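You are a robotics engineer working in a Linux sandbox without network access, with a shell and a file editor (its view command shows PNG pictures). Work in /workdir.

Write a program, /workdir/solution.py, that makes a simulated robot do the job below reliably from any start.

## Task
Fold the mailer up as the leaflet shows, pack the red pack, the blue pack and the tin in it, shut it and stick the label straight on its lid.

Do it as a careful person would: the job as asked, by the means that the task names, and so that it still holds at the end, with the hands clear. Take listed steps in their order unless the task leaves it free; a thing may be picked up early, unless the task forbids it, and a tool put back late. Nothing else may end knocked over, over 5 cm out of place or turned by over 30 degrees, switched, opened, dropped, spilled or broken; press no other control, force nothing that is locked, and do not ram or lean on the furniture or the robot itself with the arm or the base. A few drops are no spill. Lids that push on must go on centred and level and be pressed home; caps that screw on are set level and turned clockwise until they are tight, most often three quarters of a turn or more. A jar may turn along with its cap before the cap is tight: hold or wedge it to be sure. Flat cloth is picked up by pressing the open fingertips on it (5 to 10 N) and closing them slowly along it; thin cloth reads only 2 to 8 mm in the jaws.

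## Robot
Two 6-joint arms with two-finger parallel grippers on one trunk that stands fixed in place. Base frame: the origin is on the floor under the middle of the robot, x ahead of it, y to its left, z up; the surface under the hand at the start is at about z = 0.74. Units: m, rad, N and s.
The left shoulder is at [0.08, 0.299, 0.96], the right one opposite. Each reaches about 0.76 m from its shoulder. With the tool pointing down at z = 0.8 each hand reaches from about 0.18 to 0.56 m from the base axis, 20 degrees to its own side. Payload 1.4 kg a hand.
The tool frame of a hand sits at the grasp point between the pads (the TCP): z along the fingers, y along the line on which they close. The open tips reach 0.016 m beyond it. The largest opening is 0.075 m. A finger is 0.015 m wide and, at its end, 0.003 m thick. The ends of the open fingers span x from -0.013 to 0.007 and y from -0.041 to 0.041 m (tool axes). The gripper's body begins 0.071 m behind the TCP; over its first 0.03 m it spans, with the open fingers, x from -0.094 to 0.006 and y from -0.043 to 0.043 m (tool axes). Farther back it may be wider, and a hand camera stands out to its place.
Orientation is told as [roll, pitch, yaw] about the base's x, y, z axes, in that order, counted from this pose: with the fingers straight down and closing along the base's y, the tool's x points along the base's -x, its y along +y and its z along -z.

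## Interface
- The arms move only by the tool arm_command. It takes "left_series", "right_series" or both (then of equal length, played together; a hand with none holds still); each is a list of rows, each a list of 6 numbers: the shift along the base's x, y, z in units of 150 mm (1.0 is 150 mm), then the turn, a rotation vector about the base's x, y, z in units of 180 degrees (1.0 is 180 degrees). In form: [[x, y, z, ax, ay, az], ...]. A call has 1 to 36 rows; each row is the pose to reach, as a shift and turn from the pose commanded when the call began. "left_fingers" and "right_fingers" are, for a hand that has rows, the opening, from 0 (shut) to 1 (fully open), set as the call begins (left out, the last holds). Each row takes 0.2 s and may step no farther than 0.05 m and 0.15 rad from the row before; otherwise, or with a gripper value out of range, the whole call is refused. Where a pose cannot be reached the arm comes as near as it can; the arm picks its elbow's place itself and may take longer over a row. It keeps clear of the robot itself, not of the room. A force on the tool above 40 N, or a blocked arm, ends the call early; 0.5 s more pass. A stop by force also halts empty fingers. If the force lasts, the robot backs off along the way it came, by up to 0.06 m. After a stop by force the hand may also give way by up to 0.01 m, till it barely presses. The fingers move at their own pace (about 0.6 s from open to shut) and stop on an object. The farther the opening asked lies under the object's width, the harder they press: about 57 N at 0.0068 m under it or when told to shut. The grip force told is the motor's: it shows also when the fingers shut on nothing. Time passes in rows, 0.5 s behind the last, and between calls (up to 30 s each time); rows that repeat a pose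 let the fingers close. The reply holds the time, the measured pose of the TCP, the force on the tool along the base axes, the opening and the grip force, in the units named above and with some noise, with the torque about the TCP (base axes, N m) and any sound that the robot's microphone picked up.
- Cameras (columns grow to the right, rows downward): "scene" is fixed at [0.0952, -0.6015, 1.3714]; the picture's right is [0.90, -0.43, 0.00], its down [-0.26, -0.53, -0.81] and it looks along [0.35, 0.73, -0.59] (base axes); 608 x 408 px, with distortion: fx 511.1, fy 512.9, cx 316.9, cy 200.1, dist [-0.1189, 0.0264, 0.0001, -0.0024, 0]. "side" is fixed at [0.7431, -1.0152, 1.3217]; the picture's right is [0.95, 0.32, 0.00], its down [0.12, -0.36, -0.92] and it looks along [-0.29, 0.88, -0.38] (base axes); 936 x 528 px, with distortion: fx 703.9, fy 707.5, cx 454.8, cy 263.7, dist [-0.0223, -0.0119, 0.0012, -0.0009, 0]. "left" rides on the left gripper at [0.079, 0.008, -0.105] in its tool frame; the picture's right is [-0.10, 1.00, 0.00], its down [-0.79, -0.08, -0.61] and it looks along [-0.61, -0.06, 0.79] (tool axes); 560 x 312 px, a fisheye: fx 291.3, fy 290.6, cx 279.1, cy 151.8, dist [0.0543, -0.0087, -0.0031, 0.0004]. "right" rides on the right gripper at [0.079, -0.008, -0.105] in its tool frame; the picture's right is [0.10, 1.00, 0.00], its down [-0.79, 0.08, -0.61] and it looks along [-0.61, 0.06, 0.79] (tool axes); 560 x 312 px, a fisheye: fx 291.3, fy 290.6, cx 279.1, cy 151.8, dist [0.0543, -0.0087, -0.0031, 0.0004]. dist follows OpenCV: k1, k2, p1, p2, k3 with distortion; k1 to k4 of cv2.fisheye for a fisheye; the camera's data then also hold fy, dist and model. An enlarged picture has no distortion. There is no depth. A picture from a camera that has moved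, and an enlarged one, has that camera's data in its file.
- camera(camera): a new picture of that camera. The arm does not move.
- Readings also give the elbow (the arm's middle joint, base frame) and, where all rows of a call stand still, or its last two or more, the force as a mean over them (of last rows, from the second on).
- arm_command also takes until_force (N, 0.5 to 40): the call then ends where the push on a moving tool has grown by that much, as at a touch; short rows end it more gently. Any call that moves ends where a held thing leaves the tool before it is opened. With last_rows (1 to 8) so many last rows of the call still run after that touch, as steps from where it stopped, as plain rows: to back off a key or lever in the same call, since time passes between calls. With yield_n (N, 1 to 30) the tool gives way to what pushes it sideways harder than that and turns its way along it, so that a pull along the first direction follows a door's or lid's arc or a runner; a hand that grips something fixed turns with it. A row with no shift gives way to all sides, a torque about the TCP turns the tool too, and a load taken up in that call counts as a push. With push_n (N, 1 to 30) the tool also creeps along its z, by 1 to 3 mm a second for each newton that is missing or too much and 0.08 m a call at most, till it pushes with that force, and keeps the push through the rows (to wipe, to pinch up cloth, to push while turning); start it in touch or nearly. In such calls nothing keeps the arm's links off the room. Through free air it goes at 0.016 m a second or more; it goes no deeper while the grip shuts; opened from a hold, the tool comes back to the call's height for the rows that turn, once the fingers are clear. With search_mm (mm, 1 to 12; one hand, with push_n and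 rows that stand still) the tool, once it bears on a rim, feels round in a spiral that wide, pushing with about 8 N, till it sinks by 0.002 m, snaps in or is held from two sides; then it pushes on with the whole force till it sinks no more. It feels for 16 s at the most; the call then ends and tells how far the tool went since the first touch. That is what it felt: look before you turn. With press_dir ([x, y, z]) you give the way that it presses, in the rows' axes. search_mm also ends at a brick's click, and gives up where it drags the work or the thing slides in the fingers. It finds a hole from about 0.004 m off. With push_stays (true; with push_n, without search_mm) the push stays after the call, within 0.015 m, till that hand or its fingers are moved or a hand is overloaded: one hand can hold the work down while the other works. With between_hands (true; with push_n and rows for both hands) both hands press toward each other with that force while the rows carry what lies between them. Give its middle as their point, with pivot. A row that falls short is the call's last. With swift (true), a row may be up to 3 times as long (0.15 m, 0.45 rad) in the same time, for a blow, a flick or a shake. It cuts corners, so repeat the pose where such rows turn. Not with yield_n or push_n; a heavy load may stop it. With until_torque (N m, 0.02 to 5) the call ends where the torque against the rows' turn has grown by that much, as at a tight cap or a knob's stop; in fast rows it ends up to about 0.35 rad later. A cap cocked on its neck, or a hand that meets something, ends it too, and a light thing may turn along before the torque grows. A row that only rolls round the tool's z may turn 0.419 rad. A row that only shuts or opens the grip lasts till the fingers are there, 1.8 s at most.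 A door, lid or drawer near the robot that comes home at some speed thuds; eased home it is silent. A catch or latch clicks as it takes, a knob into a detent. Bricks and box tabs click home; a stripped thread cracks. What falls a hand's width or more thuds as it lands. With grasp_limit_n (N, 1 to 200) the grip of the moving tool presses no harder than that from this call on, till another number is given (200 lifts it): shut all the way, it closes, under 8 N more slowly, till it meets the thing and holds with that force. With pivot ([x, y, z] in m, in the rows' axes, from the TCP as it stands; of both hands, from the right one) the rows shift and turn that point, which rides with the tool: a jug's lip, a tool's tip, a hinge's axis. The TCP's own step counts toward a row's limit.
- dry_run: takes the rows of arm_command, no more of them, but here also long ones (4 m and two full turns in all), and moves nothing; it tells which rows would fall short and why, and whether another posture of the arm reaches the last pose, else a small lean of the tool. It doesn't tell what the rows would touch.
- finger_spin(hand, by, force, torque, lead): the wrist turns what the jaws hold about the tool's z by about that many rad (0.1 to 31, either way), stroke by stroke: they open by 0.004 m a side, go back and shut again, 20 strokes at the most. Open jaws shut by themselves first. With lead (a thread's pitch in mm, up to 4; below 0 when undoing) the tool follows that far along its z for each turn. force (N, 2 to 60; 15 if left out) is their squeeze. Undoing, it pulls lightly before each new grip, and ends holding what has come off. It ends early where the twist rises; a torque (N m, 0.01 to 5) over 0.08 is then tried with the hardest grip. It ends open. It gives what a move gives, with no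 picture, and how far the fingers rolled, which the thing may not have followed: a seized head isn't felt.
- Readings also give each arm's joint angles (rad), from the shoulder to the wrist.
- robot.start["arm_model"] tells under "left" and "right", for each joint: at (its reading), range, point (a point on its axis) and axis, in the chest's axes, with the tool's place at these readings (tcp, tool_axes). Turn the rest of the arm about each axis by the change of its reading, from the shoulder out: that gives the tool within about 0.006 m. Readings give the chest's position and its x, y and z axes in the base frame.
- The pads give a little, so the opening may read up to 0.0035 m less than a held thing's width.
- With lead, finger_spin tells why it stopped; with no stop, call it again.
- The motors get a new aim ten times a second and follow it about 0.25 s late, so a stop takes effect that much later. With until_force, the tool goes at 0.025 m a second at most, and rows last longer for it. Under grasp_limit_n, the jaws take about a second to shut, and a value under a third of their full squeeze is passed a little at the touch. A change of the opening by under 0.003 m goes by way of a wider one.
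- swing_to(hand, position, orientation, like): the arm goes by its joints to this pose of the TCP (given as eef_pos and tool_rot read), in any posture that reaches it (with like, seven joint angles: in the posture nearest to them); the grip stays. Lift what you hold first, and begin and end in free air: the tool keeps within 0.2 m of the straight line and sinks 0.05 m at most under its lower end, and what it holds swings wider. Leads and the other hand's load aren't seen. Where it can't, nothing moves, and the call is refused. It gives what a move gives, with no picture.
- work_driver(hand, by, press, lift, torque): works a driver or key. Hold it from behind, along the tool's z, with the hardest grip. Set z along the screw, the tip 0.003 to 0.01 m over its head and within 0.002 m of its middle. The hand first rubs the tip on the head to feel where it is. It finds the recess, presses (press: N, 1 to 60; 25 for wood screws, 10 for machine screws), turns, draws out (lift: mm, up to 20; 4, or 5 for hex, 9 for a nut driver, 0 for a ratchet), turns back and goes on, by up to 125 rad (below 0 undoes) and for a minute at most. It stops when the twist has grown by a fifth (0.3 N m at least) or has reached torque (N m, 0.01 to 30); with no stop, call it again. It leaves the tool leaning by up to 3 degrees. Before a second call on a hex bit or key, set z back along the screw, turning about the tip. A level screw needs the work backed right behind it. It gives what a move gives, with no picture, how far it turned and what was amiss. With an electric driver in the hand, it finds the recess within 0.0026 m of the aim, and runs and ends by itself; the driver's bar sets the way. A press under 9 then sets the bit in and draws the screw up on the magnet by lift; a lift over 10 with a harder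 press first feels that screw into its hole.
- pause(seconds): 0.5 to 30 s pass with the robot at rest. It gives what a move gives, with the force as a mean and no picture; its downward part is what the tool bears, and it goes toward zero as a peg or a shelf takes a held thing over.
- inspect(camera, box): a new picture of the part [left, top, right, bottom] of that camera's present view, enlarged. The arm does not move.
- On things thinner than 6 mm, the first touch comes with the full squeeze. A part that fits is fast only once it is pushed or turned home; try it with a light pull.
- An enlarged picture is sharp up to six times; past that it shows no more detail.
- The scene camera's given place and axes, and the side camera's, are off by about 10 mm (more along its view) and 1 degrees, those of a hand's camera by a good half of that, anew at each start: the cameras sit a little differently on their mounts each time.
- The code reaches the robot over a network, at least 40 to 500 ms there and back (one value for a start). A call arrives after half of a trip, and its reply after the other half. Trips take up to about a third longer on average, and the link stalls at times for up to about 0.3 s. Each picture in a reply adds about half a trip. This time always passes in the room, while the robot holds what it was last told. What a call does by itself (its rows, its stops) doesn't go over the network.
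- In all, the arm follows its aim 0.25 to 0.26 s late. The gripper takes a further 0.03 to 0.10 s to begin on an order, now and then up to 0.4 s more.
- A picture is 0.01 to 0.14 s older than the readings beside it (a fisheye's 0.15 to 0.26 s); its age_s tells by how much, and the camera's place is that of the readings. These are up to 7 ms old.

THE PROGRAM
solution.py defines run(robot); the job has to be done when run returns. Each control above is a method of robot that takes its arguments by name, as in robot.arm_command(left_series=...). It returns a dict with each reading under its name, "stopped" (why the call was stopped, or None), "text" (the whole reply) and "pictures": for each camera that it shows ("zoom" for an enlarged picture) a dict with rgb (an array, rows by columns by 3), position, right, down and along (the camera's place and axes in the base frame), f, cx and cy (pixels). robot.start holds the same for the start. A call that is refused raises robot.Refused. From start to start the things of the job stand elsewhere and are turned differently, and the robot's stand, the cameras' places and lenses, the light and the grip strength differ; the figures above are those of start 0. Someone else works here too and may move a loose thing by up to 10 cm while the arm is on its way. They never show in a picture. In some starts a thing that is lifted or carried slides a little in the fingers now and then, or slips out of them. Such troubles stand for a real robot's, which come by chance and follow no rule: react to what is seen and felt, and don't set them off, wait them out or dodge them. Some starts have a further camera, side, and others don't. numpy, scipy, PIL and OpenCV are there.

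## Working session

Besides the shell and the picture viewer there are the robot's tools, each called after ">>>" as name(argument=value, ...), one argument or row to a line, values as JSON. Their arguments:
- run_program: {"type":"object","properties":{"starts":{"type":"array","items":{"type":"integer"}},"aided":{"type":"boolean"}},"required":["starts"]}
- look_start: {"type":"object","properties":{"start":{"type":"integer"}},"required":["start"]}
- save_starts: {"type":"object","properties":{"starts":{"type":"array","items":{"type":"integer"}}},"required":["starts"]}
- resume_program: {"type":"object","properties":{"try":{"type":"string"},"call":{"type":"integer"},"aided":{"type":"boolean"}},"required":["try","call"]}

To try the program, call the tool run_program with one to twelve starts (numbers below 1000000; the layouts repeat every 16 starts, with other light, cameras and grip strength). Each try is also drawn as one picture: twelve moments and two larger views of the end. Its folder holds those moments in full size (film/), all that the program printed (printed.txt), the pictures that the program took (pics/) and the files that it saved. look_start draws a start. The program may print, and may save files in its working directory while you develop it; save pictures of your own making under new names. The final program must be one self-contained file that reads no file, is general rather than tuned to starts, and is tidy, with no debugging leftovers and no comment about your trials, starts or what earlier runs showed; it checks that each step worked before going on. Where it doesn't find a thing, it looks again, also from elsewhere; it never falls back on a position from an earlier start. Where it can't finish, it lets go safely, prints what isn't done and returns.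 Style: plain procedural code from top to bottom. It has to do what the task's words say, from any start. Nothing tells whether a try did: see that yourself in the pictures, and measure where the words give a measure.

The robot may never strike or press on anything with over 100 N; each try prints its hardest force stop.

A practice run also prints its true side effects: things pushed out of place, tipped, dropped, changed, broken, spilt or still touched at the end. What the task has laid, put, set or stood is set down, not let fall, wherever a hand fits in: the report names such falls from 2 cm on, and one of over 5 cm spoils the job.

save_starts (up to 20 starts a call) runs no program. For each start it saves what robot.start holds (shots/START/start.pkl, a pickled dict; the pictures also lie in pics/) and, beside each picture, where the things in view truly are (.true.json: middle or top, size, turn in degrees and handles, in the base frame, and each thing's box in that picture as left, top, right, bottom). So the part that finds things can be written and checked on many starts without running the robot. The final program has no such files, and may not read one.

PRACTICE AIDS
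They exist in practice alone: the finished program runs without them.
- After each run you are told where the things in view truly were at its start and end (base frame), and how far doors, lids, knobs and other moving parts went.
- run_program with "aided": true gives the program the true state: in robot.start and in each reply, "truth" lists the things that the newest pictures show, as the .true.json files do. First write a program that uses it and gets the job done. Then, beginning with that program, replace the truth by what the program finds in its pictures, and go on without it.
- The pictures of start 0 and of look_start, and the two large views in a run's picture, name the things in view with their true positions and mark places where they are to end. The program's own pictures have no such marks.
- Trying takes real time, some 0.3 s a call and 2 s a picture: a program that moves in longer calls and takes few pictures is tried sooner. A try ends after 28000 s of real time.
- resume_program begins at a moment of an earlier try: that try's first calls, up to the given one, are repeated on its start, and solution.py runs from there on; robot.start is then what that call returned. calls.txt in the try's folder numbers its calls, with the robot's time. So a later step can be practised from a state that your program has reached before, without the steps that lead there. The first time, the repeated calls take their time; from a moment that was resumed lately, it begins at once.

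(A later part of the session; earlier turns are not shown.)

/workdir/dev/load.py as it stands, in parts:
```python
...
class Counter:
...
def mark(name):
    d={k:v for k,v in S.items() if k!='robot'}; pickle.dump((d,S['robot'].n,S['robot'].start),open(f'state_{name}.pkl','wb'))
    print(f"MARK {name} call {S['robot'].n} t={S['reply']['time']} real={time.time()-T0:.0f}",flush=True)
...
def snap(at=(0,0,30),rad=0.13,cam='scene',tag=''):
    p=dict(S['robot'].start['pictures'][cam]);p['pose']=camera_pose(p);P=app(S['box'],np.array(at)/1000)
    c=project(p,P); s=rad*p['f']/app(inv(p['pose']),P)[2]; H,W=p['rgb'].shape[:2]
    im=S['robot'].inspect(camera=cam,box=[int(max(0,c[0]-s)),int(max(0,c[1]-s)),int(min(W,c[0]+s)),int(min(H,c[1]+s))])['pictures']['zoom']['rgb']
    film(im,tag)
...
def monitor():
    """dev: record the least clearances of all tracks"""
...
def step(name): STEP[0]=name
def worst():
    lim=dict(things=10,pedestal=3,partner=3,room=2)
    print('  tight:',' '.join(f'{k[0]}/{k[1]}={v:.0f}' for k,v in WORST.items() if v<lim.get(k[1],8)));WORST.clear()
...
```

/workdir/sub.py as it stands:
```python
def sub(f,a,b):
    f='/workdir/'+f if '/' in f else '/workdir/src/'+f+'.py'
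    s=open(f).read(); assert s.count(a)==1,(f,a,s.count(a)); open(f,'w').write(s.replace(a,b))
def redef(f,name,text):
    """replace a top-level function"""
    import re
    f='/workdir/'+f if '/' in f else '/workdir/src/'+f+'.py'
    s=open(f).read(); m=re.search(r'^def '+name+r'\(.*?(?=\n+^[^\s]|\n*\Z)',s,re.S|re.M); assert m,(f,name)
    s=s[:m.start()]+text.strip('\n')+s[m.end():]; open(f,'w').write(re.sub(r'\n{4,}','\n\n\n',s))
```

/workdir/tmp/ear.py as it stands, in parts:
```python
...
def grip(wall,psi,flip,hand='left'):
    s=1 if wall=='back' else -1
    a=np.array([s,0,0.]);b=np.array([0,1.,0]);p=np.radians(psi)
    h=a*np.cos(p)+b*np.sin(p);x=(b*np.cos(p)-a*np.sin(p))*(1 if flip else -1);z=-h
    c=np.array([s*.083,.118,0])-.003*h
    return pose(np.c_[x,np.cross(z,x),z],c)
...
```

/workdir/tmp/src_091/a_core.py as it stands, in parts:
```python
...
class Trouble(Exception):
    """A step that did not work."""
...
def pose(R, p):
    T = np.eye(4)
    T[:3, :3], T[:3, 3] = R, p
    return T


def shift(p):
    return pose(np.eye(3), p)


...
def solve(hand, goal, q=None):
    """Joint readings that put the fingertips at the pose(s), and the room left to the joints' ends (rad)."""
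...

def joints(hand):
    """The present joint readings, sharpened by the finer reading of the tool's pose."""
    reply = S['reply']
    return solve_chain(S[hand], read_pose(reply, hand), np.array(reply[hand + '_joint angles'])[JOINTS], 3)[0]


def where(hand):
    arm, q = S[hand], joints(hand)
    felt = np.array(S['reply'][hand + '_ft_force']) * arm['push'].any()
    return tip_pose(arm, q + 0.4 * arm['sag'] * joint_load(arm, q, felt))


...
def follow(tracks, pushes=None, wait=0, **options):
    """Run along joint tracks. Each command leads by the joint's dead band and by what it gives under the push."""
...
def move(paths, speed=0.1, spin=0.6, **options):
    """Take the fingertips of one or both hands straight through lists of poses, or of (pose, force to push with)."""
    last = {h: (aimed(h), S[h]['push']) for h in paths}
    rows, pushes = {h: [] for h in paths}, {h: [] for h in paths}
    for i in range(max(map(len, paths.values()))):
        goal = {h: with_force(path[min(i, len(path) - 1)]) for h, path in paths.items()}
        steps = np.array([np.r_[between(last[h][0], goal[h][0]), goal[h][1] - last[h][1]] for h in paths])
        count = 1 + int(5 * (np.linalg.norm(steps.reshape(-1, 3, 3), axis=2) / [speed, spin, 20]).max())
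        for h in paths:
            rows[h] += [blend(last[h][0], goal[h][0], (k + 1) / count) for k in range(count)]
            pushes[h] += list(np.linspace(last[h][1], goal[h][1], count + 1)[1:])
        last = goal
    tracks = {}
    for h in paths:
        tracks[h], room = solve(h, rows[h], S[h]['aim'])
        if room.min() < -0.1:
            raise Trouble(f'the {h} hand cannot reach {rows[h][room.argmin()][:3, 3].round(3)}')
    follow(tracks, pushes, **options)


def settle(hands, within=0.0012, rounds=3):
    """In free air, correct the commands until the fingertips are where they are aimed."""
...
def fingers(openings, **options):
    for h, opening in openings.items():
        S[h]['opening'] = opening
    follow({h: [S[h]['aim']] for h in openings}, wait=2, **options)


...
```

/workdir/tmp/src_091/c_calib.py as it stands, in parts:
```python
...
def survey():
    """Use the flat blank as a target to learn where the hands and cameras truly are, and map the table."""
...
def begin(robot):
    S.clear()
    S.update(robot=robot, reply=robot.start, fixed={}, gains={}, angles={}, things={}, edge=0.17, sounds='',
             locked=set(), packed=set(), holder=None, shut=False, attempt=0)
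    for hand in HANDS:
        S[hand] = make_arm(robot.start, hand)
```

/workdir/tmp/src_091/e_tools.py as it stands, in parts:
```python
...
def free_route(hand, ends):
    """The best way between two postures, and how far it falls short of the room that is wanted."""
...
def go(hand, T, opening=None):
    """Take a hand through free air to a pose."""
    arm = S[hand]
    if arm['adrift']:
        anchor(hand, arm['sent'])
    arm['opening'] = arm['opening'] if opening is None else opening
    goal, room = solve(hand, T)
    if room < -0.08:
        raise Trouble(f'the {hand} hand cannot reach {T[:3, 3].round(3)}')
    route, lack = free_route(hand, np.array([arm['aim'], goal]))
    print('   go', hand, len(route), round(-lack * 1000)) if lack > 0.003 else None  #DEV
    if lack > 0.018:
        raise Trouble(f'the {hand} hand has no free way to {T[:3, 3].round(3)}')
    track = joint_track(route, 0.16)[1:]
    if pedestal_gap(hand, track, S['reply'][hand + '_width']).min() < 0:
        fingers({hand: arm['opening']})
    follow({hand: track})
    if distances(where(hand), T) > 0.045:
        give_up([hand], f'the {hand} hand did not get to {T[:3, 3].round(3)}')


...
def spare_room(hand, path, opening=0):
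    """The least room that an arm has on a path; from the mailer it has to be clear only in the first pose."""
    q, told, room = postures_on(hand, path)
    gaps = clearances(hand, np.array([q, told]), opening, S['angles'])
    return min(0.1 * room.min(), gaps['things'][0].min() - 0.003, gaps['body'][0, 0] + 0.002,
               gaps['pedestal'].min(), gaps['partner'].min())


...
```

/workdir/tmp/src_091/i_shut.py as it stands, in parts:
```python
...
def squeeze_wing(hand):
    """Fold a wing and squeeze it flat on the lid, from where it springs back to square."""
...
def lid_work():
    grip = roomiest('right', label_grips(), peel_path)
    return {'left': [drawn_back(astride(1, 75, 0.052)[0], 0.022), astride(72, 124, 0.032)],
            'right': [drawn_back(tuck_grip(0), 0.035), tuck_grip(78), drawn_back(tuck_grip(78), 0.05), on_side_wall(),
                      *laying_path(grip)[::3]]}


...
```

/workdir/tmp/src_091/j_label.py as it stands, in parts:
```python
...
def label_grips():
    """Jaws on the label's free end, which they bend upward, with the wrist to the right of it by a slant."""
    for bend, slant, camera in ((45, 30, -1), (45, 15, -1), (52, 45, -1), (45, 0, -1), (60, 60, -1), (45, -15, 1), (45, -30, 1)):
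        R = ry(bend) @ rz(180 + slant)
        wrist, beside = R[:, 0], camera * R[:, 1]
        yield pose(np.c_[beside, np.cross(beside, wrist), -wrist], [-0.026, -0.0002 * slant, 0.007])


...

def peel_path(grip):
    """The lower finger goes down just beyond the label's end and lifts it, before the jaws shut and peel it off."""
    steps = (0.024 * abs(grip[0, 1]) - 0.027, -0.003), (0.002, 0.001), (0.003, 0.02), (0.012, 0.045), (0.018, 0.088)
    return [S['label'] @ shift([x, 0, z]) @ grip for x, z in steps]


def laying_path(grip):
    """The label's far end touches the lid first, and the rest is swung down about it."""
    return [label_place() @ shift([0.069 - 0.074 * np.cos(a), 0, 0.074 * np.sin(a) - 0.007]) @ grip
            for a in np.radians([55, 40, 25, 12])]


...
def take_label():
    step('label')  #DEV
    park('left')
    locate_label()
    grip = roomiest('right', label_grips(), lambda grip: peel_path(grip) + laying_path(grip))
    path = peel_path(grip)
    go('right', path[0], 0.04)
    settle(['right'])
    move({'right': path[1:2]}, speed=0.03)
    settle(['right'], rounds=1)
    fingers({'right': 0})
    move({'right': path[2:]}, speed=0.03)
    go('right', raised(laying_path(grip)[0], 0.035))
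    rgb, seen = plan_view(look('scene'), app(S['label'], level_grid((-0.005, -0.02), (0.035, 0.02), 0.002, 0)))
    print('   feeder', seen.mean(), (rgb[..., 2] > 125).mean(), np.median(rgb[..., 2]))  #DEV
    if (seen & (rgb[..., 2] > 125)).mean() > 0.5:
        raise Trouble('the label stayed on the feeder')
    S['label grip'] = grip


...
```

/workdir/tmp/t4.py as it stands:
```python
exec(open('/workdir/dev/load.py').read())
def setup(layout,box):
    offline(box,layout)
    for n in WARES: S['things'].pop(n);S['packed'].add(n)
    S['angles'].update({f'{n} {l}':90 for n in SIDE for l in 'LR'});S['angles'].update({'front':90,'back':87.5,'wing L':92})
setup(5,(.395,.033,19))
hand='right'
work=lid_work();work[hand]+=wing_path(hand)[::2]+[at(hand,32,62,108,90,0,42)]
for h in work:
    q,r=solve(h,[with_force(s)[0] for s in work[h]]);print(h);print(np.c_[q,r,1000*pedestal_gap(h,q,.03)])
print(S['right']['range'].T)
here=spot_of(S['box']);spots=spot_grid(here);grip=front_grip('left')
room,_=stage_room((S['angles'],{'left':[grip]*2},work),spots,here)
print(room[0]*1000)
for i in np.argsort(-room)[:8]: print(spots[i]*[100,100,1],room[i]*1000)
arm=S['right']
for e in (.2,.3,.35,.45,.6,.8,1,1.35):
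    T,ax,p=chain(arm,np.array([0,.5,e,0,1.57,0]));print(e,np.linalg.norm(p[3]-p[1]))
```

View /workdir/tmp/a.jpg

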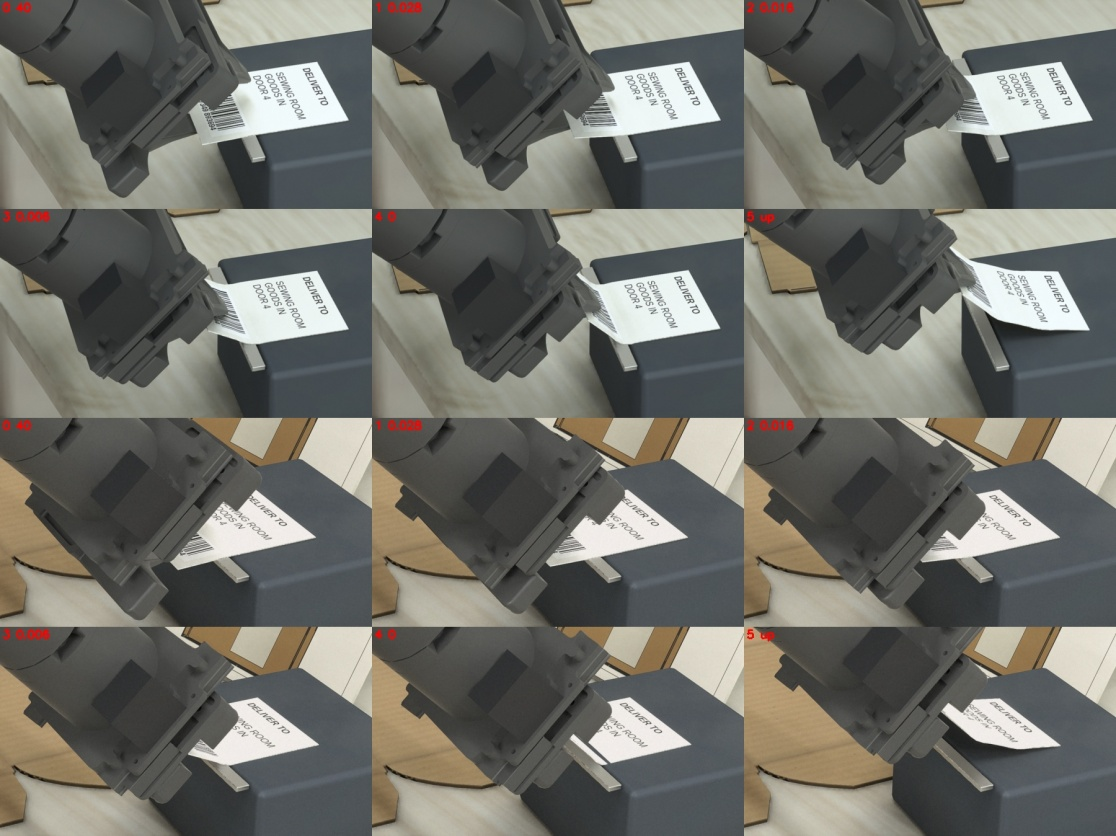

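```bash
cd /workdir && cp -r src tmp/src_092 && cat > tmp/e4.py <<'EOF'
from sub import *
sub('j_label',"""        yield pose(np.c_[beside, np.cross(beside, wrist), -wrist], [-0.026, -0.0002 * slant, 0.007])
""","""        yield pose(np.c_[beside, np.cross(beside, wrist), -wrist], [-0.016, -0.0002 * slant, -0.003] - 0.014 * ry(bend)[:, 0])
""")
redef('j_label','peel_path','''def peel_path(grip):
    """The lower finger gets under the label's end and lifts it, goes back as the jaws shut, and then they peel it off."""
    lifting = (21 * abs(grip[0, 1]) - 27, -4), (7, -9), (7, 7), (10, 12)
    shutting = (7, 8), (4, 5), (2, 3), (2, 3)
    peeling = (3, 21), (12, 45), (18, 88)
    return [S['label'] @ shift([x / 1000, 0, z / 1000]) @ grip for x, z in lifting + shutting + peeling]
''')
sub('j_label',"""    move({'right': path[1:2]}, speed=0.03)
    settle(['right'], rounds=1)
    fingers({'right': 0})
    move({'right': path[2:]}, speed=0.03)
""","""    move({'right': path[1:4]}, speed=0.02)
    for T, opening in zip(path[4:8], (0.026, 0.014, 0.005, 0)):
        S['right']['opening'] = opening
        move({'right': [T]}, wait=2)
    move({'right': path[8:]}, speed=0.03)
""")
sub('a_core',"""def joints(hand):""",'''def reach(hand, poses, q=None):
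    """Joint readings for a list of fingertip poses; at those that lie too far off, the wrist leans toward the robot."""
    poses = np.array(poses)
    track, room = solve(hand, poses, q)
    far = room < -0.09
    for _ in range(4):
        if far.any():
            poses[far, :3, :3] = ry(-3) @ poses[far, :3, :3]
            track[far], room[far] = solve(hand, poses[far], q)
            far &= room < 0
    if room.min() < -0.1:
        raise Trouble(f'the {hand} hand cannot reach {poses[room.argmin(), :3, 3].round(3)}')
    return track


def joints(hand):''')
sub('a_core',"""    tracks = {}
    for h in paths:
        tracks[h], room = solve(h, rows[h], S[h]['aim'])
        if room.min() < -0.1:
            raise Trouble(f'the {h} hand cannot reach {rows[h][room.argmin()][:3, 3].round(3)}')
    follow(tracks, pushes, **options)
""","""    follow({h: reach(h, rows[h], S[h]['aim']) for h in paths}, pushes, **options)
""")
sub('e_tools',"""    goal, room = solve(hand, T)
    if room < -0.08:
        raise Trouble(f'the {hand} hand cannot reach {T[:3, 3].round(3)}')
    route, lack = free_route(hand, np.array([arm['aim'], goal]))
""","""    route, lack = free_route(hand, np.array([arm['aim'], *reach(hand, [T])]))
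""")
EOF
PYTHONPATH=. python3 tmp/e4.py && cat > tmp/t5.py <<'EOF'
exec(open('/workdir/tmp/t4.py').read().split('setup(5')[0])
monitor()
for box in ((.395,.033,19),(.41,.033,20),(.42,.02,21)):
    setup(5,box);step('wing')
    try: squeeze_wing('right');print(box,'ok')
    except Trouble as e: print(box,e)
    worst()
for i in range(16):
    setup(i,(.40,.01,12));S['angles'].update({'wing R':92,'lid':90,'tuck':90,'back':90});S['shut']=True
    print(i,[round(1000*spare_room('right',peel_path(g)+laying_path(g))) for g in label_grips()],end=' ')
    try: take_label()
    except Trouble as e: print(e)
    worst()
EOF
timeout 100 python3 tmp/t5.py 2>&1 | grep -v "feeder 1\|roomiest" | sed 's/label contrast 99//' | tr '\n' ' ' | sed 's/ \([0-9]* \[\)/\n\1/g'; cat > solution.py <<'EOF'
LIMIT=400
exec(open('/workdir/dev/load.py').read())
def zoom(tag,pic=False):
    if pic: snap(app(inv(S['box']),where('right')[:3,3])*1000,.09,'scene',tag)
    L=inv(S['label']);l=[t for t in S['robot'].truth or [] if t['name']=='label']
    print('  ',tag,(app(L,where('right')[:3,3])*1000).round(1),'lag',(L[:3,:3]@lag('right')*1000).round(1),(L[:3,:3]@S['reply']['right_ft_force']).round(),'w%.1f'%(S['reply']['right_width']*1000),[(t['centre'],t['yaw'],t['tilt']) for t in l if pic],flush=True)
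def run(robot):
    begin(Counter(robot));step('survey');globals()['show_fit']=lambda *a:None;globals()['keep']=lambda *a:None
    try:
        survey();mark('survey');plain=move
        def mv(*a,**k): plain(*a,**k);zoom(str(S['right']['opening']),S['right']['opening'] in(.04,0))
        globals()['move']=mv
        take_label()
    except Exception: import traceback;print(traceback.format_exc())
EOF
```

```text
(0.395, 0.033, 19) ok   tight: wing r/leaflet=3 (0.41, 0.033, 20) ok   tight: wing r/leaflet=4 (0.42, 0.02, 21) the right hand cannot reach [ 0.57 -0.08  0.86]   tight: 
0 [-10, -9, -9, -8, -15, -9, -10]       tight: label r/feeder=-12
1 [-10, -9, -9, -8, -15, -9, -10]       tight: label r/feeder=-12
2 [-10, -9, -9, -16, -15, -9, -10]       tight: label r/room=1 label r/feeder=-12
3 [-40, -54, -17, -52, -15, -69, -68]       tight: label r/pedestal=-5 label r/room=1 label r/feeder=-16
4 [-10, -9, -9, -8, -223, -9, -10]       tight: label r/feeder=-9
5 [-10, -9, -9, -8, -15, -9, -10]       tight: label r/feeder=-12
6 [-26, -39, -9, -49, -15, -59, -59]       tight: label r/pedestal=-13 label r/feeder=-13
7 [-10, -9, -9, -8, -15, -9, -10]       tight: label r/feeder=-12
8 [-65, -9, -282, -8, -364, -9, -10]       tight: label r/feeder=-12
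9 [-451, -412, -496, -100, -545, -9, -10]       tight: label r/room=0 label r/feeder=-10
10 [-10, -9, -9, -8, -15, -9, -10]       tight: label r/feeder=-9
11 [-67, -138, -169, -207, -155, -9, -10]       tight: label r/feeder=-12
12 [-10, -9, -97, -8, -251, -9, -10]       tight: label r/feeder=-12
13 [-10, -9, -9, -8, -15, -9, -10]       tight: label r/feeder=-12
14 [-10, -9, -9, -8, -110, -9, -10]       tight: label r/feeder=-11
15 [-10, -9, -30, -8, -222, -119, -30]       tight: label r/feeder=-9 
```

```bash
cd /workdir && cat > tmp/e5.py <<'EOF'
from sub import *
redef('j_label','peel_path','''def by_label(grip, *steps):
    """The grip, shifted along the label and upward by steps in mm."""
    return [S['label'] @ shift([x / 1000, 0, z / 1000]) @ grip for x, z in steps]


def peel_path(grip):
    """Where the lower finger goes down beyond the label's end, where the jaws shut, and their way as they peel it off."""
    return by_label(grip, (23 * abs(grip[0, 1]) - 28, -3), (2, 3), (3, 21), (12, 45), (18, 88))


def pinch_label(grip):
    """The label's end would jam against a closing finger, so it is lifted first; the hand goes back as the jaws shut."""
    move({'right': by_label(grip, (7, -9), (7, 7), (10, 12))}, speed=0.02)
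    for opening, T in zip((0.026, 0.014, 0.005, 0), by_label(grip, (7, 8), (4, 5), (2, 3), (2, 3))):
        S['right']['opening'] = opening
        move({'right': [T]}, wait=2)
''')
sub('j_label',"""    move({'right': path[1:4]}, speed=0.02)
    for T, opening in zip(path[4:8], (0.026, 0.014, 0.005, 0)):
        S['right']['opening'] = opening
        move({'right': [T]}, wait=2)
    move({'right': path[8:]}, speed=0.03)
""","""    pinch_label(grip)
    move({'right': path[2:]}, speed=0.03)
""")
EOF
PYTHONPATH=. python3 tmp/e5.py && cat > tmp/t5.py <<'EOF'
exec(open('/workdir/tmp/t4.py').read().split('setup(5')[0])
monitor();old=dict(globals());exec(open('tmp/src_092/j_label.py').read(),old)
for i in range(16):
    setup(i,(.40,.01,12));S['angles'].update({'wing R':92,'lid':90,'tuck':90,'back':90});S['shut']=True
    a,b=([round(1000*spare_room('right',G['peel_path'](g)+laying_path(g))) for g in G['label_grips']()] for G in (old,globals()))
    print(i,b,np.argmax(b),'old',np.argmax(a),max(a),end=' ')
    try: take_label()
    except Trouble as e: print(e)
    worst()
EOF
timeout 100 python3 tmp/t5.py 2>&1 | grep -v "feeder 1\|roomiest" | sed 's/label contrast 99//' | tr '\n' ' ' | sed 's/ \([0-9]* \[\)/\n\1/g'
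```

```text
0 [-4, -3, -3, -2, -11, -3, -4] 3 old 3 -2       tight: label r/feeder=-12
1 [-4, -3, -3, -2, -15, -3, -4] 3 old 3 -2       tight: label r/feeder=-12
2 [-4, -3, -3, -16, -11, -3, -4] 1 old 1 -3       tight: label r/room=1 label r/feeder=-12
3 [-39, -54, -16, -51, -11, -68, -68] 4 old 4 -13       tight: label r/pedestal=-4 label r/room=1 label r/feeder=-16
4 [-4, -3, -3, -2, -219, -3, -4] 3 old 3 -2       tight: label r/feeder=-9
5 [-4, -3, -3, -2, -11, -3, -4] 3 old 3 -2       tight: label r/feeder=-12
6 [-26, -38, -3, -49, -11, -58, -58] 2 old 2 -4       tight: label r/pedestal=-13 label r/feeder=-13
7 [-4, -3, -3, -2, -11, -3, -4] 3 old 3 -2       tight: label r/feeder=-12
8 [-65, -3, -282, -2, -364, -3, -4] 3 old 3 -2       tight: label r/feeder=-12
9 [-446, -408, -494, -100, -545, -4, -4] 5 old 5 -4       tight: label r/room=0 label r/feeder=-10
10 [-4, -3, -3, -2, -11, -3, -4] 3 old 3 -2       tight: label r/feeder=-9
11 [-66, -138, -165, -206, -148, -3, -4] 5 old 5 -3       tight: label r/feeder=-12
12 [-4, -3, -97, -2, -251, -3, -4] 3 old 3 -2       tight: label r/feeder=-12
13 [-4, -3, -3, -2, -11, -3, -4] 3 old 3 -2       tight: label r/feeder=-12
14 [-4, -3, -3, -2, -110, -3, -4] 3 old 3 -2       tight: label r/feeder=-11
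15 [-4, -3, -30, -2, -222, -118, -30] 3 old 3 -2       tight: label r/feeder=-9 
```

>>> run_program(
  starts=[32,102,35],
  aided=true,
)

```text
start 32: the program ran to its end; ended at 114 s after 70 calls; force stops 0; side effects: address label is still touched; picture: runs/094_start32/film.png
truly, at the start (base frame, m): mailer middle [0.351, -0.015, 0.741], turned -101.0 degrees; red pack middle [0.387, 0.348, 0.751], turned -72.0 degrees; mailer inside top [0.355, -0.016, 0.743], turned -101.0 degrees; blue pack middle [0.585, 0.233, 0.751], turned -167.0 degrees; tin middle [0.557, 0.364, 0.75], turned -134.0 degrees; label middle [0.494, -0.261, 0.815], turned -104.0 degrees; mailer front wall middle [0.268, 0.001, 0.741], turned to 0.0 degrees (shut 90.0, open 0.0); mailer right front ear middle [0.246, -0.114, 0.741], turned to -0.0 degrees (shut 90.0, open 0.0); mailer left inner wall middle [0.389, 0.17, 0.741], turned to 0.0 degrees (shut 90.0, open 0.0); mailer left wall top middle [0.383, 0.139, 0.741], turned to 0.0 degrees (shut 90.0, open 0.0); mailer right outer wall middle [0.327, -0.138, 0.741], turned to -0.0 degrees (shut 90.0, open 0.0); mailer left front ear middle [0.292, 0.116, 0.741], turned to -0.0 degrees (shut 90.0, open 0.0); mailer left outer wall middle [0.376, 0.107, 0.741], turned to -0.0 degrees (shut 90.0, open 0.0); mailer right wall top middle [0.32, -0.17, 0.741], turned to 0.0 degrees (shut 90.0, open 0.0); mailer right inner wall middle [0.314, -0.201, 0.741], turned to 0.0 degrees (shut 90.0, open 0.0); mailer right back ear middle [0.411, -0.147, 0.741], turned to 0.0 degrees (shut 90.0, open 0.0)
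truly, at the end (base frame, m): mailer middle [0.351, -0.015, 0.741], turned -101.0 degrees; red pack middle [0.387, 0.348, 0.751], turned -72.0 degrees; mailer inside top [0.355, -0.016, 0.743], turned -101.0 degrees; blue pack middle [0.585, 0.233, 0.751], turned -167.0 degrees; tin middle [0.557, 0.364, 0.75], turned -134.0 degrees; label middle [0.366, -0.03, 0.875], turned -101.0 degrees; mailer front wall middle [0.268, 0.001, 0.741], turned to 0.0 degrees (shut 90.0, open 0.0); mailer back wall middle [0.435, -0.032, 0.741], turned to -0.0 degrees (shut 90.0, open 0.0); mailer right outer wall middle [0.327, -0.138, 0.741], turned to -0.0 degrees (shut 90.0, open 0.0); mailer left outer wall middle [0.376, 0.107, 0.741], turned to -0.0 degrees (shut 90.0, open 0.0); mailer right front ear middle [0.246, -0.114, 0.741], turned to -0.0 degrees (shut 90.0, open 0.0); mailer left front ear middle [0.292, 0.116, 0.741], turned to -0.0 degrees (shut 90.0, open 0.0); mailer right back ear middle [0.411, -0.147, 0.741], turned to 0.0 degrees (shut 90.0, open 0.0); mailer right wall top middle [0.32, -0.17, 0.741], turned to 0.0 degrees (shut 90.0, open 0.0); mailer left back ear middle [0.457, 0.083, 0.741], turned to 0.0 degrees (shut 90.0, open 0.0); mailer left wall top middle [0.383, 0.139, 0.741], turned to 0.0 degrees (shut 90.0, open 0.0)
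truly, parts that move: mailer front wall turns from 90 (shut) to 0 (open) degrees: 0 at the start, 0 to 0 on the way, 0 at the end; mailer right front ear turns from 90 (shut) to 0 (open) degrees: -0 at the start, -0 to -0 on the way, -0 at the end; mailer left inner wall turns from 90 (shut) to 0 (open) degrees: 0 at the start, 0 to 0 on the way, 0 at the end; mailer left wall top turns from 90 (shut) to 0 (open) degrees: 0 at the start, 0 to 0 on the way, 0 at the end; mailer right outer wall turns from 90 (shut) to 0 (open) degrees: -0 at the start, -0 to -0 on the way, -0 at the end; mailer left front ear turns from 90 (shut) to 0 (open) degrees: -0 at the start, -0 to -0 on the way, -0 at the end; mailer left outer wall turns from 90 (shut) to 0 (open) degrees: -0 at the start, -0 to -0 on the way, -0 at the end; mailer right wall top turns from 90 (shut) to 0 (open) degrees: 0 at the start, 0 to 0 on the way, 0 at the end
[288, 289] [227, 227] [214, 212] [267, 267] [213, 213] [177, 176] [233, 234] [241, 243] [236, 236] [167, 168] [169, 168] [151, 152] [167, 168] [170, 169] [175, 177] [216, 216]    arms rms 0.8
MARK survey call 53 t=86.1 real=146
   label contrast 96.42759
   seen label [-2.4 -2.7  0. ]
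   roomiest label right -4
   0.04 [-17.4   2.4  17.9] lag [-1.4 -0.4 -0.9] [ 0. -1. -1.] w40.0 [([0.495, -0.261, 0.821], -104.0, 0)]
   0.026 [-21.1   2.   13.5] lag [-2.1 -0.9 -1.3] [ 0. -0. -0.] w25.9 []
   0.014 [-23.    1.8  11.1] lag [-1.  -1.1 -0.7] [1. 0. 0.] w14.0 []
   0.005 [-25.2   1.7   8.9] lag [-1.2 -1.2 -0.9] [0. 0. 1.] w6.1 []
   0 [-23.6   1.5  10.8] lag [ 0.4 -1.4  1. ] [ 1. -0.  1.] w0.4 [([0.498, -0.262, 0.826], -103.0, 1)]
   0 [-8.5  1.3 93.2] lag [-0.5 -1.6 -1.6] [ 1.  1. -1.] w0.4 [([0.503, -0.26, 0.885], -103.0, 50)]
   feeder 1.0 0.0 96.83803

start 102: the program ran to its end; ended at 123 s after 84 calls; force stops 0; side effects: address label is still touched; picture: runs/094_start102/film.png
truly, at the start (base frame, m): mailer middle [0.294, 0.041, 0.741], turned -55.0 degrees; red pack middle [0.397, 0.419, 0.751], turned -160.0 degrees; mailer inside top [0.297, 0.043, 0.743], turned -55.0 degrees; blue pack middle [0.29, 0.331, 0.751], turned -40.0 degrees; tin middle [0.496, 0.39, 0.75], turned 23.0 degrees; label middle [0.25, -0.307, 0.815], turned -77.0 degrees; mailer front wall middle [0.224, -0.007, 0.741], turned to 0.0 degrees (shut 90.0, open 0.0); mailer left lid wing middle [0.374, 0.225, 0.741], turned to 0.0 degrees (shut 90.0, open 0.0); mailer left back ear middle [0.297, 0.185, 0.741], turned to 0.0 degrees (shut 90.0, open 0.0); mailer back wall middle [0.365, 0.09, 0.741], turned to -0.0 degrees (shut 90.0, open 0.0); mailer right front ear middle [0.291, -0.103, 0.741], turned to -0.0 degrees (shut 90.0, open 0.0); mailer right outer wall middle [0.365, -0.062, 0.741], turned to -0.0 degrees (shut 90.0, open 0.0); mailer left front ear middle [0.158, 0.09, 0.741], turned to -0.0 degrees (shut 90.0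, open 0.0); mailer left outer wall middle [0.223, 0.144, 0.741], turned to -0.0 degrees (shut 90.0, open 0.0); mailer right wall top middle [0.383, -0.089, 0.741], turned to 0.0 degrees (shut 90.0, open 0.0); mailer left inner wall middle [0.187, 0.197, 0.741], turned to 0.0 degrees (shut 90.0, open 0.0)
truly, at the end (base frame, m): mailer middle [0.294, 0.041, 0.741], turned -55.0 degrees; red pack middle [0.397, 0.419, 0.751], turned -160.0 degrees; mailer inside top [0.297, 0.043, 0.743], turned -55.0 degrees; blue pack middle [0.29, 0.331, 0.751], turned -40.0 degrees; tin middle [0.496, 0.39, 0.75], turned 23.0 degrees; label middle [0.322, 0.037, 0.872], turned -56.0 degrees; mailer right outer wall middle [0.365, -0.062, 0.741], turned to -0.0 degrees (shut 90.0, open 0.0); mailer front wall middle [0.224, -0.007, 0.741], turned to 0.0 degrees (shut 90.0, open 0.0); mailer back wall middle [0.365, 0.09, 0.741], turned to -0.0 degrees (shut 90.0, open 0.0); mailer right front ear middle [0.291, -0.103, 0.741], turned to -0.0 degrees (shut 90.0, open 0.0); mailer right back ear middle [0.43, -0.008, 0.741], turned to 0.0 degrees (shut 90.0, open 0.0); mailer right wall top middle [0.383, -0.089, 0.741], turned to 0.0 degrees (shut 90.0, open 0.0); mailer right inner wall middle [0.402, -0.115, 0.741], turned to 0.0 degrees (shut 90.0, open 0.0); mailer left outer wall middle [0.223, 0.144, 0.741], turned to -0.0 degrees (shut 90.0, open 0.0); mailer lid middle [0.434, 0.137, 0.741], turned to -0.0 degrees (shut 90.0, open 0.0); mailer left front ear middle [0.158, 0.09, 0.741], turned to -0.0 degrees (shut 90.0, open 0.0)
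truly, parts that move: mailer front wall turns from 90 (shut) to 0 (open) degrees: 0 at the start, 0 to 0 on the way, 0 at the end; mailer left lid wing turns from 90 (shut) to 0 (open) degrees: 0 at the start, 0 to 0 on the way, 0 at the end; mailer left back ear turns from 90 (shut) to 0 (open) degrees: 0 at the start, 0 to 0 on the way, 0 at the end; mailer back wall turns from 90 (shut) to 0 (open) degrees: -0 at the start, -0 to -0 on the way, -0 at the end; mailer right front ear turns from 90 (shut) to 0 (open) degrees: -0 at the start, -0 to -0 on the way, -0 at the end; mailer right outer wall turns from 90 (shut) to 0 (open) degrees: -0 at the start, -0 to -0 on the way, -0 at the end; mailer left front ear turns from 90 (shut) to 0 (open) degrees: -0 at the start, -0 to -0 on the way, -0 at the end; mailer left outer wall turns from 90 (shut) to 0 (open) degrees: -0 at the start, -0 to -0 on the way, -0 at the end
[203, 204] [182, 178] [171, 169] [158, 156] [202, 204] [190, 188] [216, 214] [177, 179] [289, 289] [268, 265] [205, 204] [167, 166] [203, 204] [108, 107] [156, 153] [144, 143]    arms rms 0.76
MARK survey call 53 t=83.2 real=142
   label contrast 67.33715
   seen label [6.7 2.5 1. ]
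   roomiest label right -4
   [call 59] {'right hand out of reach, approached as far as the arm can': "row 16 (row 16: the arm would meet the robot's body; short by 0.002 m and 0.087 rad)"}
   [call 62] {'right hand out of reach, approached as far as the arm can': "row 1 (row 1: the arm would meet the robot's body; short by 0.007 m and 0.017 rad)"}
   [call 65] {'right hand out of reach, approached as far as the arm can': "row 1 (row 1: the arm would meet the robot's body; short by 0.005 m and 0.0 rad)"}
   [call 68] {'right hand out of reach, approached as far as the arm can': "row 1 (row 1: the arm would meet the robot's body; short by 0.007 m and 0.017 rad)"}
   [call 70] {'right hand out of reach, approached as far as the arm can': "row 1 (row 1: the arm would meet the robot's body; short by 0.004 m and 0.017 rad)"}
   0.04 [-14.  -11.   19.8] lag [ 0.6 -2.  -0.2] [-1. -0. -2.] w40.0 [([0.252, -0.306, 0.825], -77.0, 0)]
   0.026 [-17.4  -9.7  15.2] lag [ 0.2 -0.7 -0.8] [1. 0. 1.] w25.9 []
   0.014 [-20.9  -8.2  12.4] lag [-0.3  0.9 -0.6] [1. 1. 1.] w14.1 []
   0.005 [-23.   -8.   10.8] lag [-0.4  1.1 -0.2] [1. 0. 0.] w6.1 []
   0 [-21.7  -8.   11.9] lag [0.8 1.1 0.9] [1. 0. 0.] w0.3 [([0.255, -0.305, 0.827], -77.0, 0)]
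   0 [-6.3 -9.7 95.4] lag [ 0.3 -0.6 -0.5] [ 0. -0. -1.] w0.3 [([0.258, -0.308, 0.887], -77.0, 57)]
   feeder 1.0 0.0 83.31041

start 35: the program ran to its end; ended at 104 s after 66 calls; force stops 0; side effects: none; picture: runs/094_start35/film.png
truly, at the start (base frame, m): mailer middle [0.284, 0.048, 0.741], turned -107.0 degrees; red pack middle [0.525, 0.297, 0.751], turned -146.0 degrees; mailer inside top [0.288, 0.047, 0.743], turned -107.0 degrees; blue pack middle [0.39, 0.408, 0.751], turned -52.0 degrees; tin middle [0.271, 0.391, 0.75], turned 87.0 degrees; label middle [0.232, -0.31, 0.815], turned -75.0 degrees; mailer right outer wall middle [0.249, -0.072, 0.741], turned to -0.0 degrees (shut 90.0, open 0.0); mailer left inner wall middle [0.339, 0.229, 0.741], turned to 0.0 degrees (shut 90.0, open 0.0); mailer left wall top middle [0.33, 0.198, 0.741], turned to 0.0 degrees (shut 90.0, open 0.0); mailer back wall middle [0.367, 0.023, 0.741], turned to -0.0 degrees (shut 90.0, open 0.0); mailer right back ear middle [0.331, -0.089, 0.741], turned to 0.0 degrees (shut 90.0, open 0.0); mailer right wall top middle [0.239, -0.103, 0.741], turned to 0.0 degrees (shut 90.0, open 0.0); mailer left front ear middle [0.237, 0.184, 0.741], turned to -0.0 degrees (shut 90.0, open 0.0); mailer front wall middle [0.203, 0.072, 0.741], turned to 0.0 degrees (shut 90.0, open 0.0); mailer right front ear middle [0.17, -0.041, 0.741], turned to -0.0 degrees (shut 90.0, open 0.0); mailer left outer wall middle [0.32, 0.167, 0.741], turned to -0.0 degrees (shut 90.0, open 0.0)
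truly, at the end (base frame, m): mailer middle [0.284, 0.048, 0.741], turned -107.0 degrees; red pack middle [0.525, 0.297, 0.751], turned -146.0 degrees; mailer inside top [0.288, 0.047, 0.743], turned -107.0 degrees; blue pack middle [0.39, 0.408, 0.751], turned -52.0 degrees; tin middle [0.271, 0.391, 0.75], turned 87.0 degrees; label middle [0.232, -0.31, 0.815], turned -75.0 degrees; label feeder middle [0.27, -0.301, 0.777], turned -75.0 degrees; mailer right inner wall middle [0.23, -0.133, 0.741], turned to 0.0 degrees (shut 90.0, open 0.0); red cord tip middle [0.277, -0.414, 0.746], turned -90.0 degrees; mailer right wall top middle [0.239, -0.103, 0.741], turned to 0.0 degrees (shut 90.0, open 0.0); red cord tip middle [0.277, -0.456, 0.746], turned -90.0 degrees; mailer right outer wall middle [0.249, -0.072, 0.741], turned to -0.0 degrees (shut 90.0, open 0.0); mailer left inner wall middle [0.339, 0.229, 0.741], turned to 0.0 degrees (shut 90.0, open 0.0); red drawcord middle [0.358, -0.435, 0.743]; mailer right back ear middle [0.331, -0.089, 0.741], turned to 0.0 degrees (shut 90.0, open 0.0); mailer left wall top middle [0.33, 0.198, 0.741], turned to 0.0 degrees (shut 90.0, open 0.0)
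truly, parts that move: mailer right outer wall turns from 90 (shut) to 0 (open) degrees: -0 at the start, -0 to -0 on the way, -0 at the end; mailer left inner wall turns from 90 (shut) to 0 (open) degrees: 0 at the start, 0 to 0 on the way, 0 at the end; mailer left wall top turns from 90 (shut) to 0 (open) degrees: 0 at the start, 0 to 0 on the way, 0 at the end; mailer back wall turns from 90 (shut) to 0 (open) degrees: -0 at the start, -0 to -0 on the way, -0 at the end; mailer right back ear turns from 90 (shut) to 0 (open) degrees: 0 at the start, 0 to 0 on the way, 0 at the end; mailer right wall top turns from 90 (shut) to 0 (open) degrees: 0 at the start, 0 to 0 on the way, 0 at the end; mailer left front ear turns from 90 (shut) to 0 (open) degrees: -0 at the start, -0 to -0 on the way, -0 at the end; mailer front wall turns from 90 (shut) to 0 (open) degrees: 0 at the start, 0 to 0 on the way, 0 at the end
[284, 285] [192, 193] [229, 229] [203, 205] [193, 192] [166, 167] [151, 155] [193, 193] [249, 249] [185, 184] [132, 133] [186, 187] [149, 150] [168, 167] [136, 137] [153, 153]    arms rms 0.74
MARK survey call 53 t=87.6 real=146
   label contrast 95.53975
   seen label [-2.4 -1.4 -1. ]
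   roomiest label right -68
   [call 59] {'right hand out of reach, approached as far as the arm can': "row 4 (row 4: the arm would meet the robot's body; short by 0.018 m and 0.105 rad)"}
   [call 61] {'right hand out of reach, approached as far as the arm can': "row 1 (row 1: the arm would meet the robot's body; short by 0.013 m and 0.087 rad)"}
   [call 63] {'right hand out of reach, approached as far as the arm can': "row 1 (row 1: the arm would meet the robot's body; short by 0.01 m and 0.087 rad)"}
   [call 65] {'right hand out of reach, approached as far as the arm can': "row 2 (row 2: the arm would meet the robot's body; short by 0.013 m and 0.087 rad)"}
Traceback (most recent call last):
  File "solution.py", line 13, in run
    take_label()
    ~~~~~~~~~~^^
  File "/workdir/src/j_label.py", line 63, in take_label
    go('right', path[0], 0.04)
    ~~^^^^^^^^^^^^^^^^^^^^^^^^
  File "/workdir/src/e_tools.py", line 100, in go
    follow({hand: track})
    ~~~~~~^^^^^^^^^^^^^^^
  File "/workdir/src/a_core.py", line 304, in follow
    send(commands, **options)
    ~~~~^^^^^^^^^^^^^^^^^^^^^
  File "/workdir/src/a_core.py", line 210, in send
    play({h: list(chain(S[h], np.array(q))[0]) for h, q in commands.items()}, **options)
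    ~~~~^^^^^^^^^^^^^^^^^^^^^^^^^^^^^^^^^^^^^^^^^^^^^^^^^^^^^^^^^^^^^^^^^^^^^^^^^^^^^^^^
  File "/workdir/src/a_core.py", line 285, in play
    return play(rest, patience - 1, **options) if patience else None
           ~~~~^^^^^^^^^^^^^^^^^^^^^^^^^^^^^^^
  File "/workdir/src/a_core.py", line 285, in play
    return play(rest, patience - 1, **options) if patience else None
           ~~~~^^^^^^^^^^^^^^^^^^^^^^^^^^^^^^^
  File "/workdir/src/a_core.py", line 285, in play
    return play(rest, patience - 1, **options) if patience else None
           ~~~~^^^^^^^^^^^^^^^^^^^^^^^^^^^^^^^
  File "/workdir/src/a_core.py", line 284, in play
    give_up(rows, f'the {h} hand fell short of {rest[h][-1, :3, 3].round(3)}')
    ~~~~~~~^^^^^^^^^^^^^^^^^^^^^^^^^^^^^^^^^^^^^^^^^^^^^^^^^^^^^^^^^^^^^^^^^^^
  File "/workdir/src/a_core.py", line 223, in give_up
    raise Trouble(reason)
<run_path>.Trouble: the right hand fell short of [ 0.18 -0.31  0.82]
```

```bash
cd /workdir && ./off 3 5 | cut -c1-900; echo; ./build && ./lint | grep -v "unused local\|undefined top" ; cp solution.py tmp/sol_095.py
```

```text
L 3; round L 26 [28.4 4.8 -17. ] [31. 12.5 6. ]; aside red pack [0.56 .41]; back L 6 [31 13 8] [31 12 0] [33 12 6] [39 10 -6]; front L 18 [39 10 -6] [39 10 12] [39 10 6] [39 10 6]; side L 19 [39 10 6] [41 12 -6]; side R 18 [41 12 -6] [39 7 6]; roomiest pack L 0; reach tin 70.0; reach red pack 70.0; reach tin 70.0; reach red pack 70.0; wing R 20 [39 7 6] [39 7 6]; roomiest wing R -11; wing L 6 [39 7 6] [39 0 12]; roomiest label R -11; feeder 1.0 .0 .0; tight: pack l/room=0 tuck l/pedestal=-3 label r/pedestal=-4 label r/room=1 label r/feeder=-16; sim 680 cpu 36;rss 348;
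L 5; round R 31 [36.8 -3.9 -16. ] [33. 2.5 . ]; aside blue pack [0.59 .35]; back R 18 [33 3 1] [33 3 1] [35 0 0] [39 0 -6]; front L 18 [39 0 -6] [37 0 6] [37 5 6] [37 5 6]; side L 18 [37 5 6] [39 10 -6]; side R 18 [39 10 -6] [39 2 -6]; roomiest pack L -6; aside red pack [0.49 .35]; reach tin 70.0; reach red pack 70.0; reach tin 70.0; reach red pack 70.0; wing R 20 [39 2 -6] [39 2 -6]; roomiest wing R -2; wing L 5 [39 2 -6] [39 -3 12]; roomiest label R -2; feeder 1.0 .0 .0; tight: side roll r/room=1 wing r/room=1 tuck l/pedestal=-2 label r/feeder=-12 stick r/room=0; sim 696 cpu 40;rss 348;

2328 lines
unused run
dups []
{'box': 52, 'fixed': 2, 'edge': 8, 'left': 6, 'attempt': 3, 'things': 28, 'robot': 10, 'reply': 14, 'wall': 2, 'label': 5, 'packed': 7, 'right': 1, 'picked': 4, 'gains': 2, 'angles': 58, 'locked': 4, 'label grip': 2, 'holder': 10, 'stuck': 2, 'shut': 3, 'sounds': 5}
```

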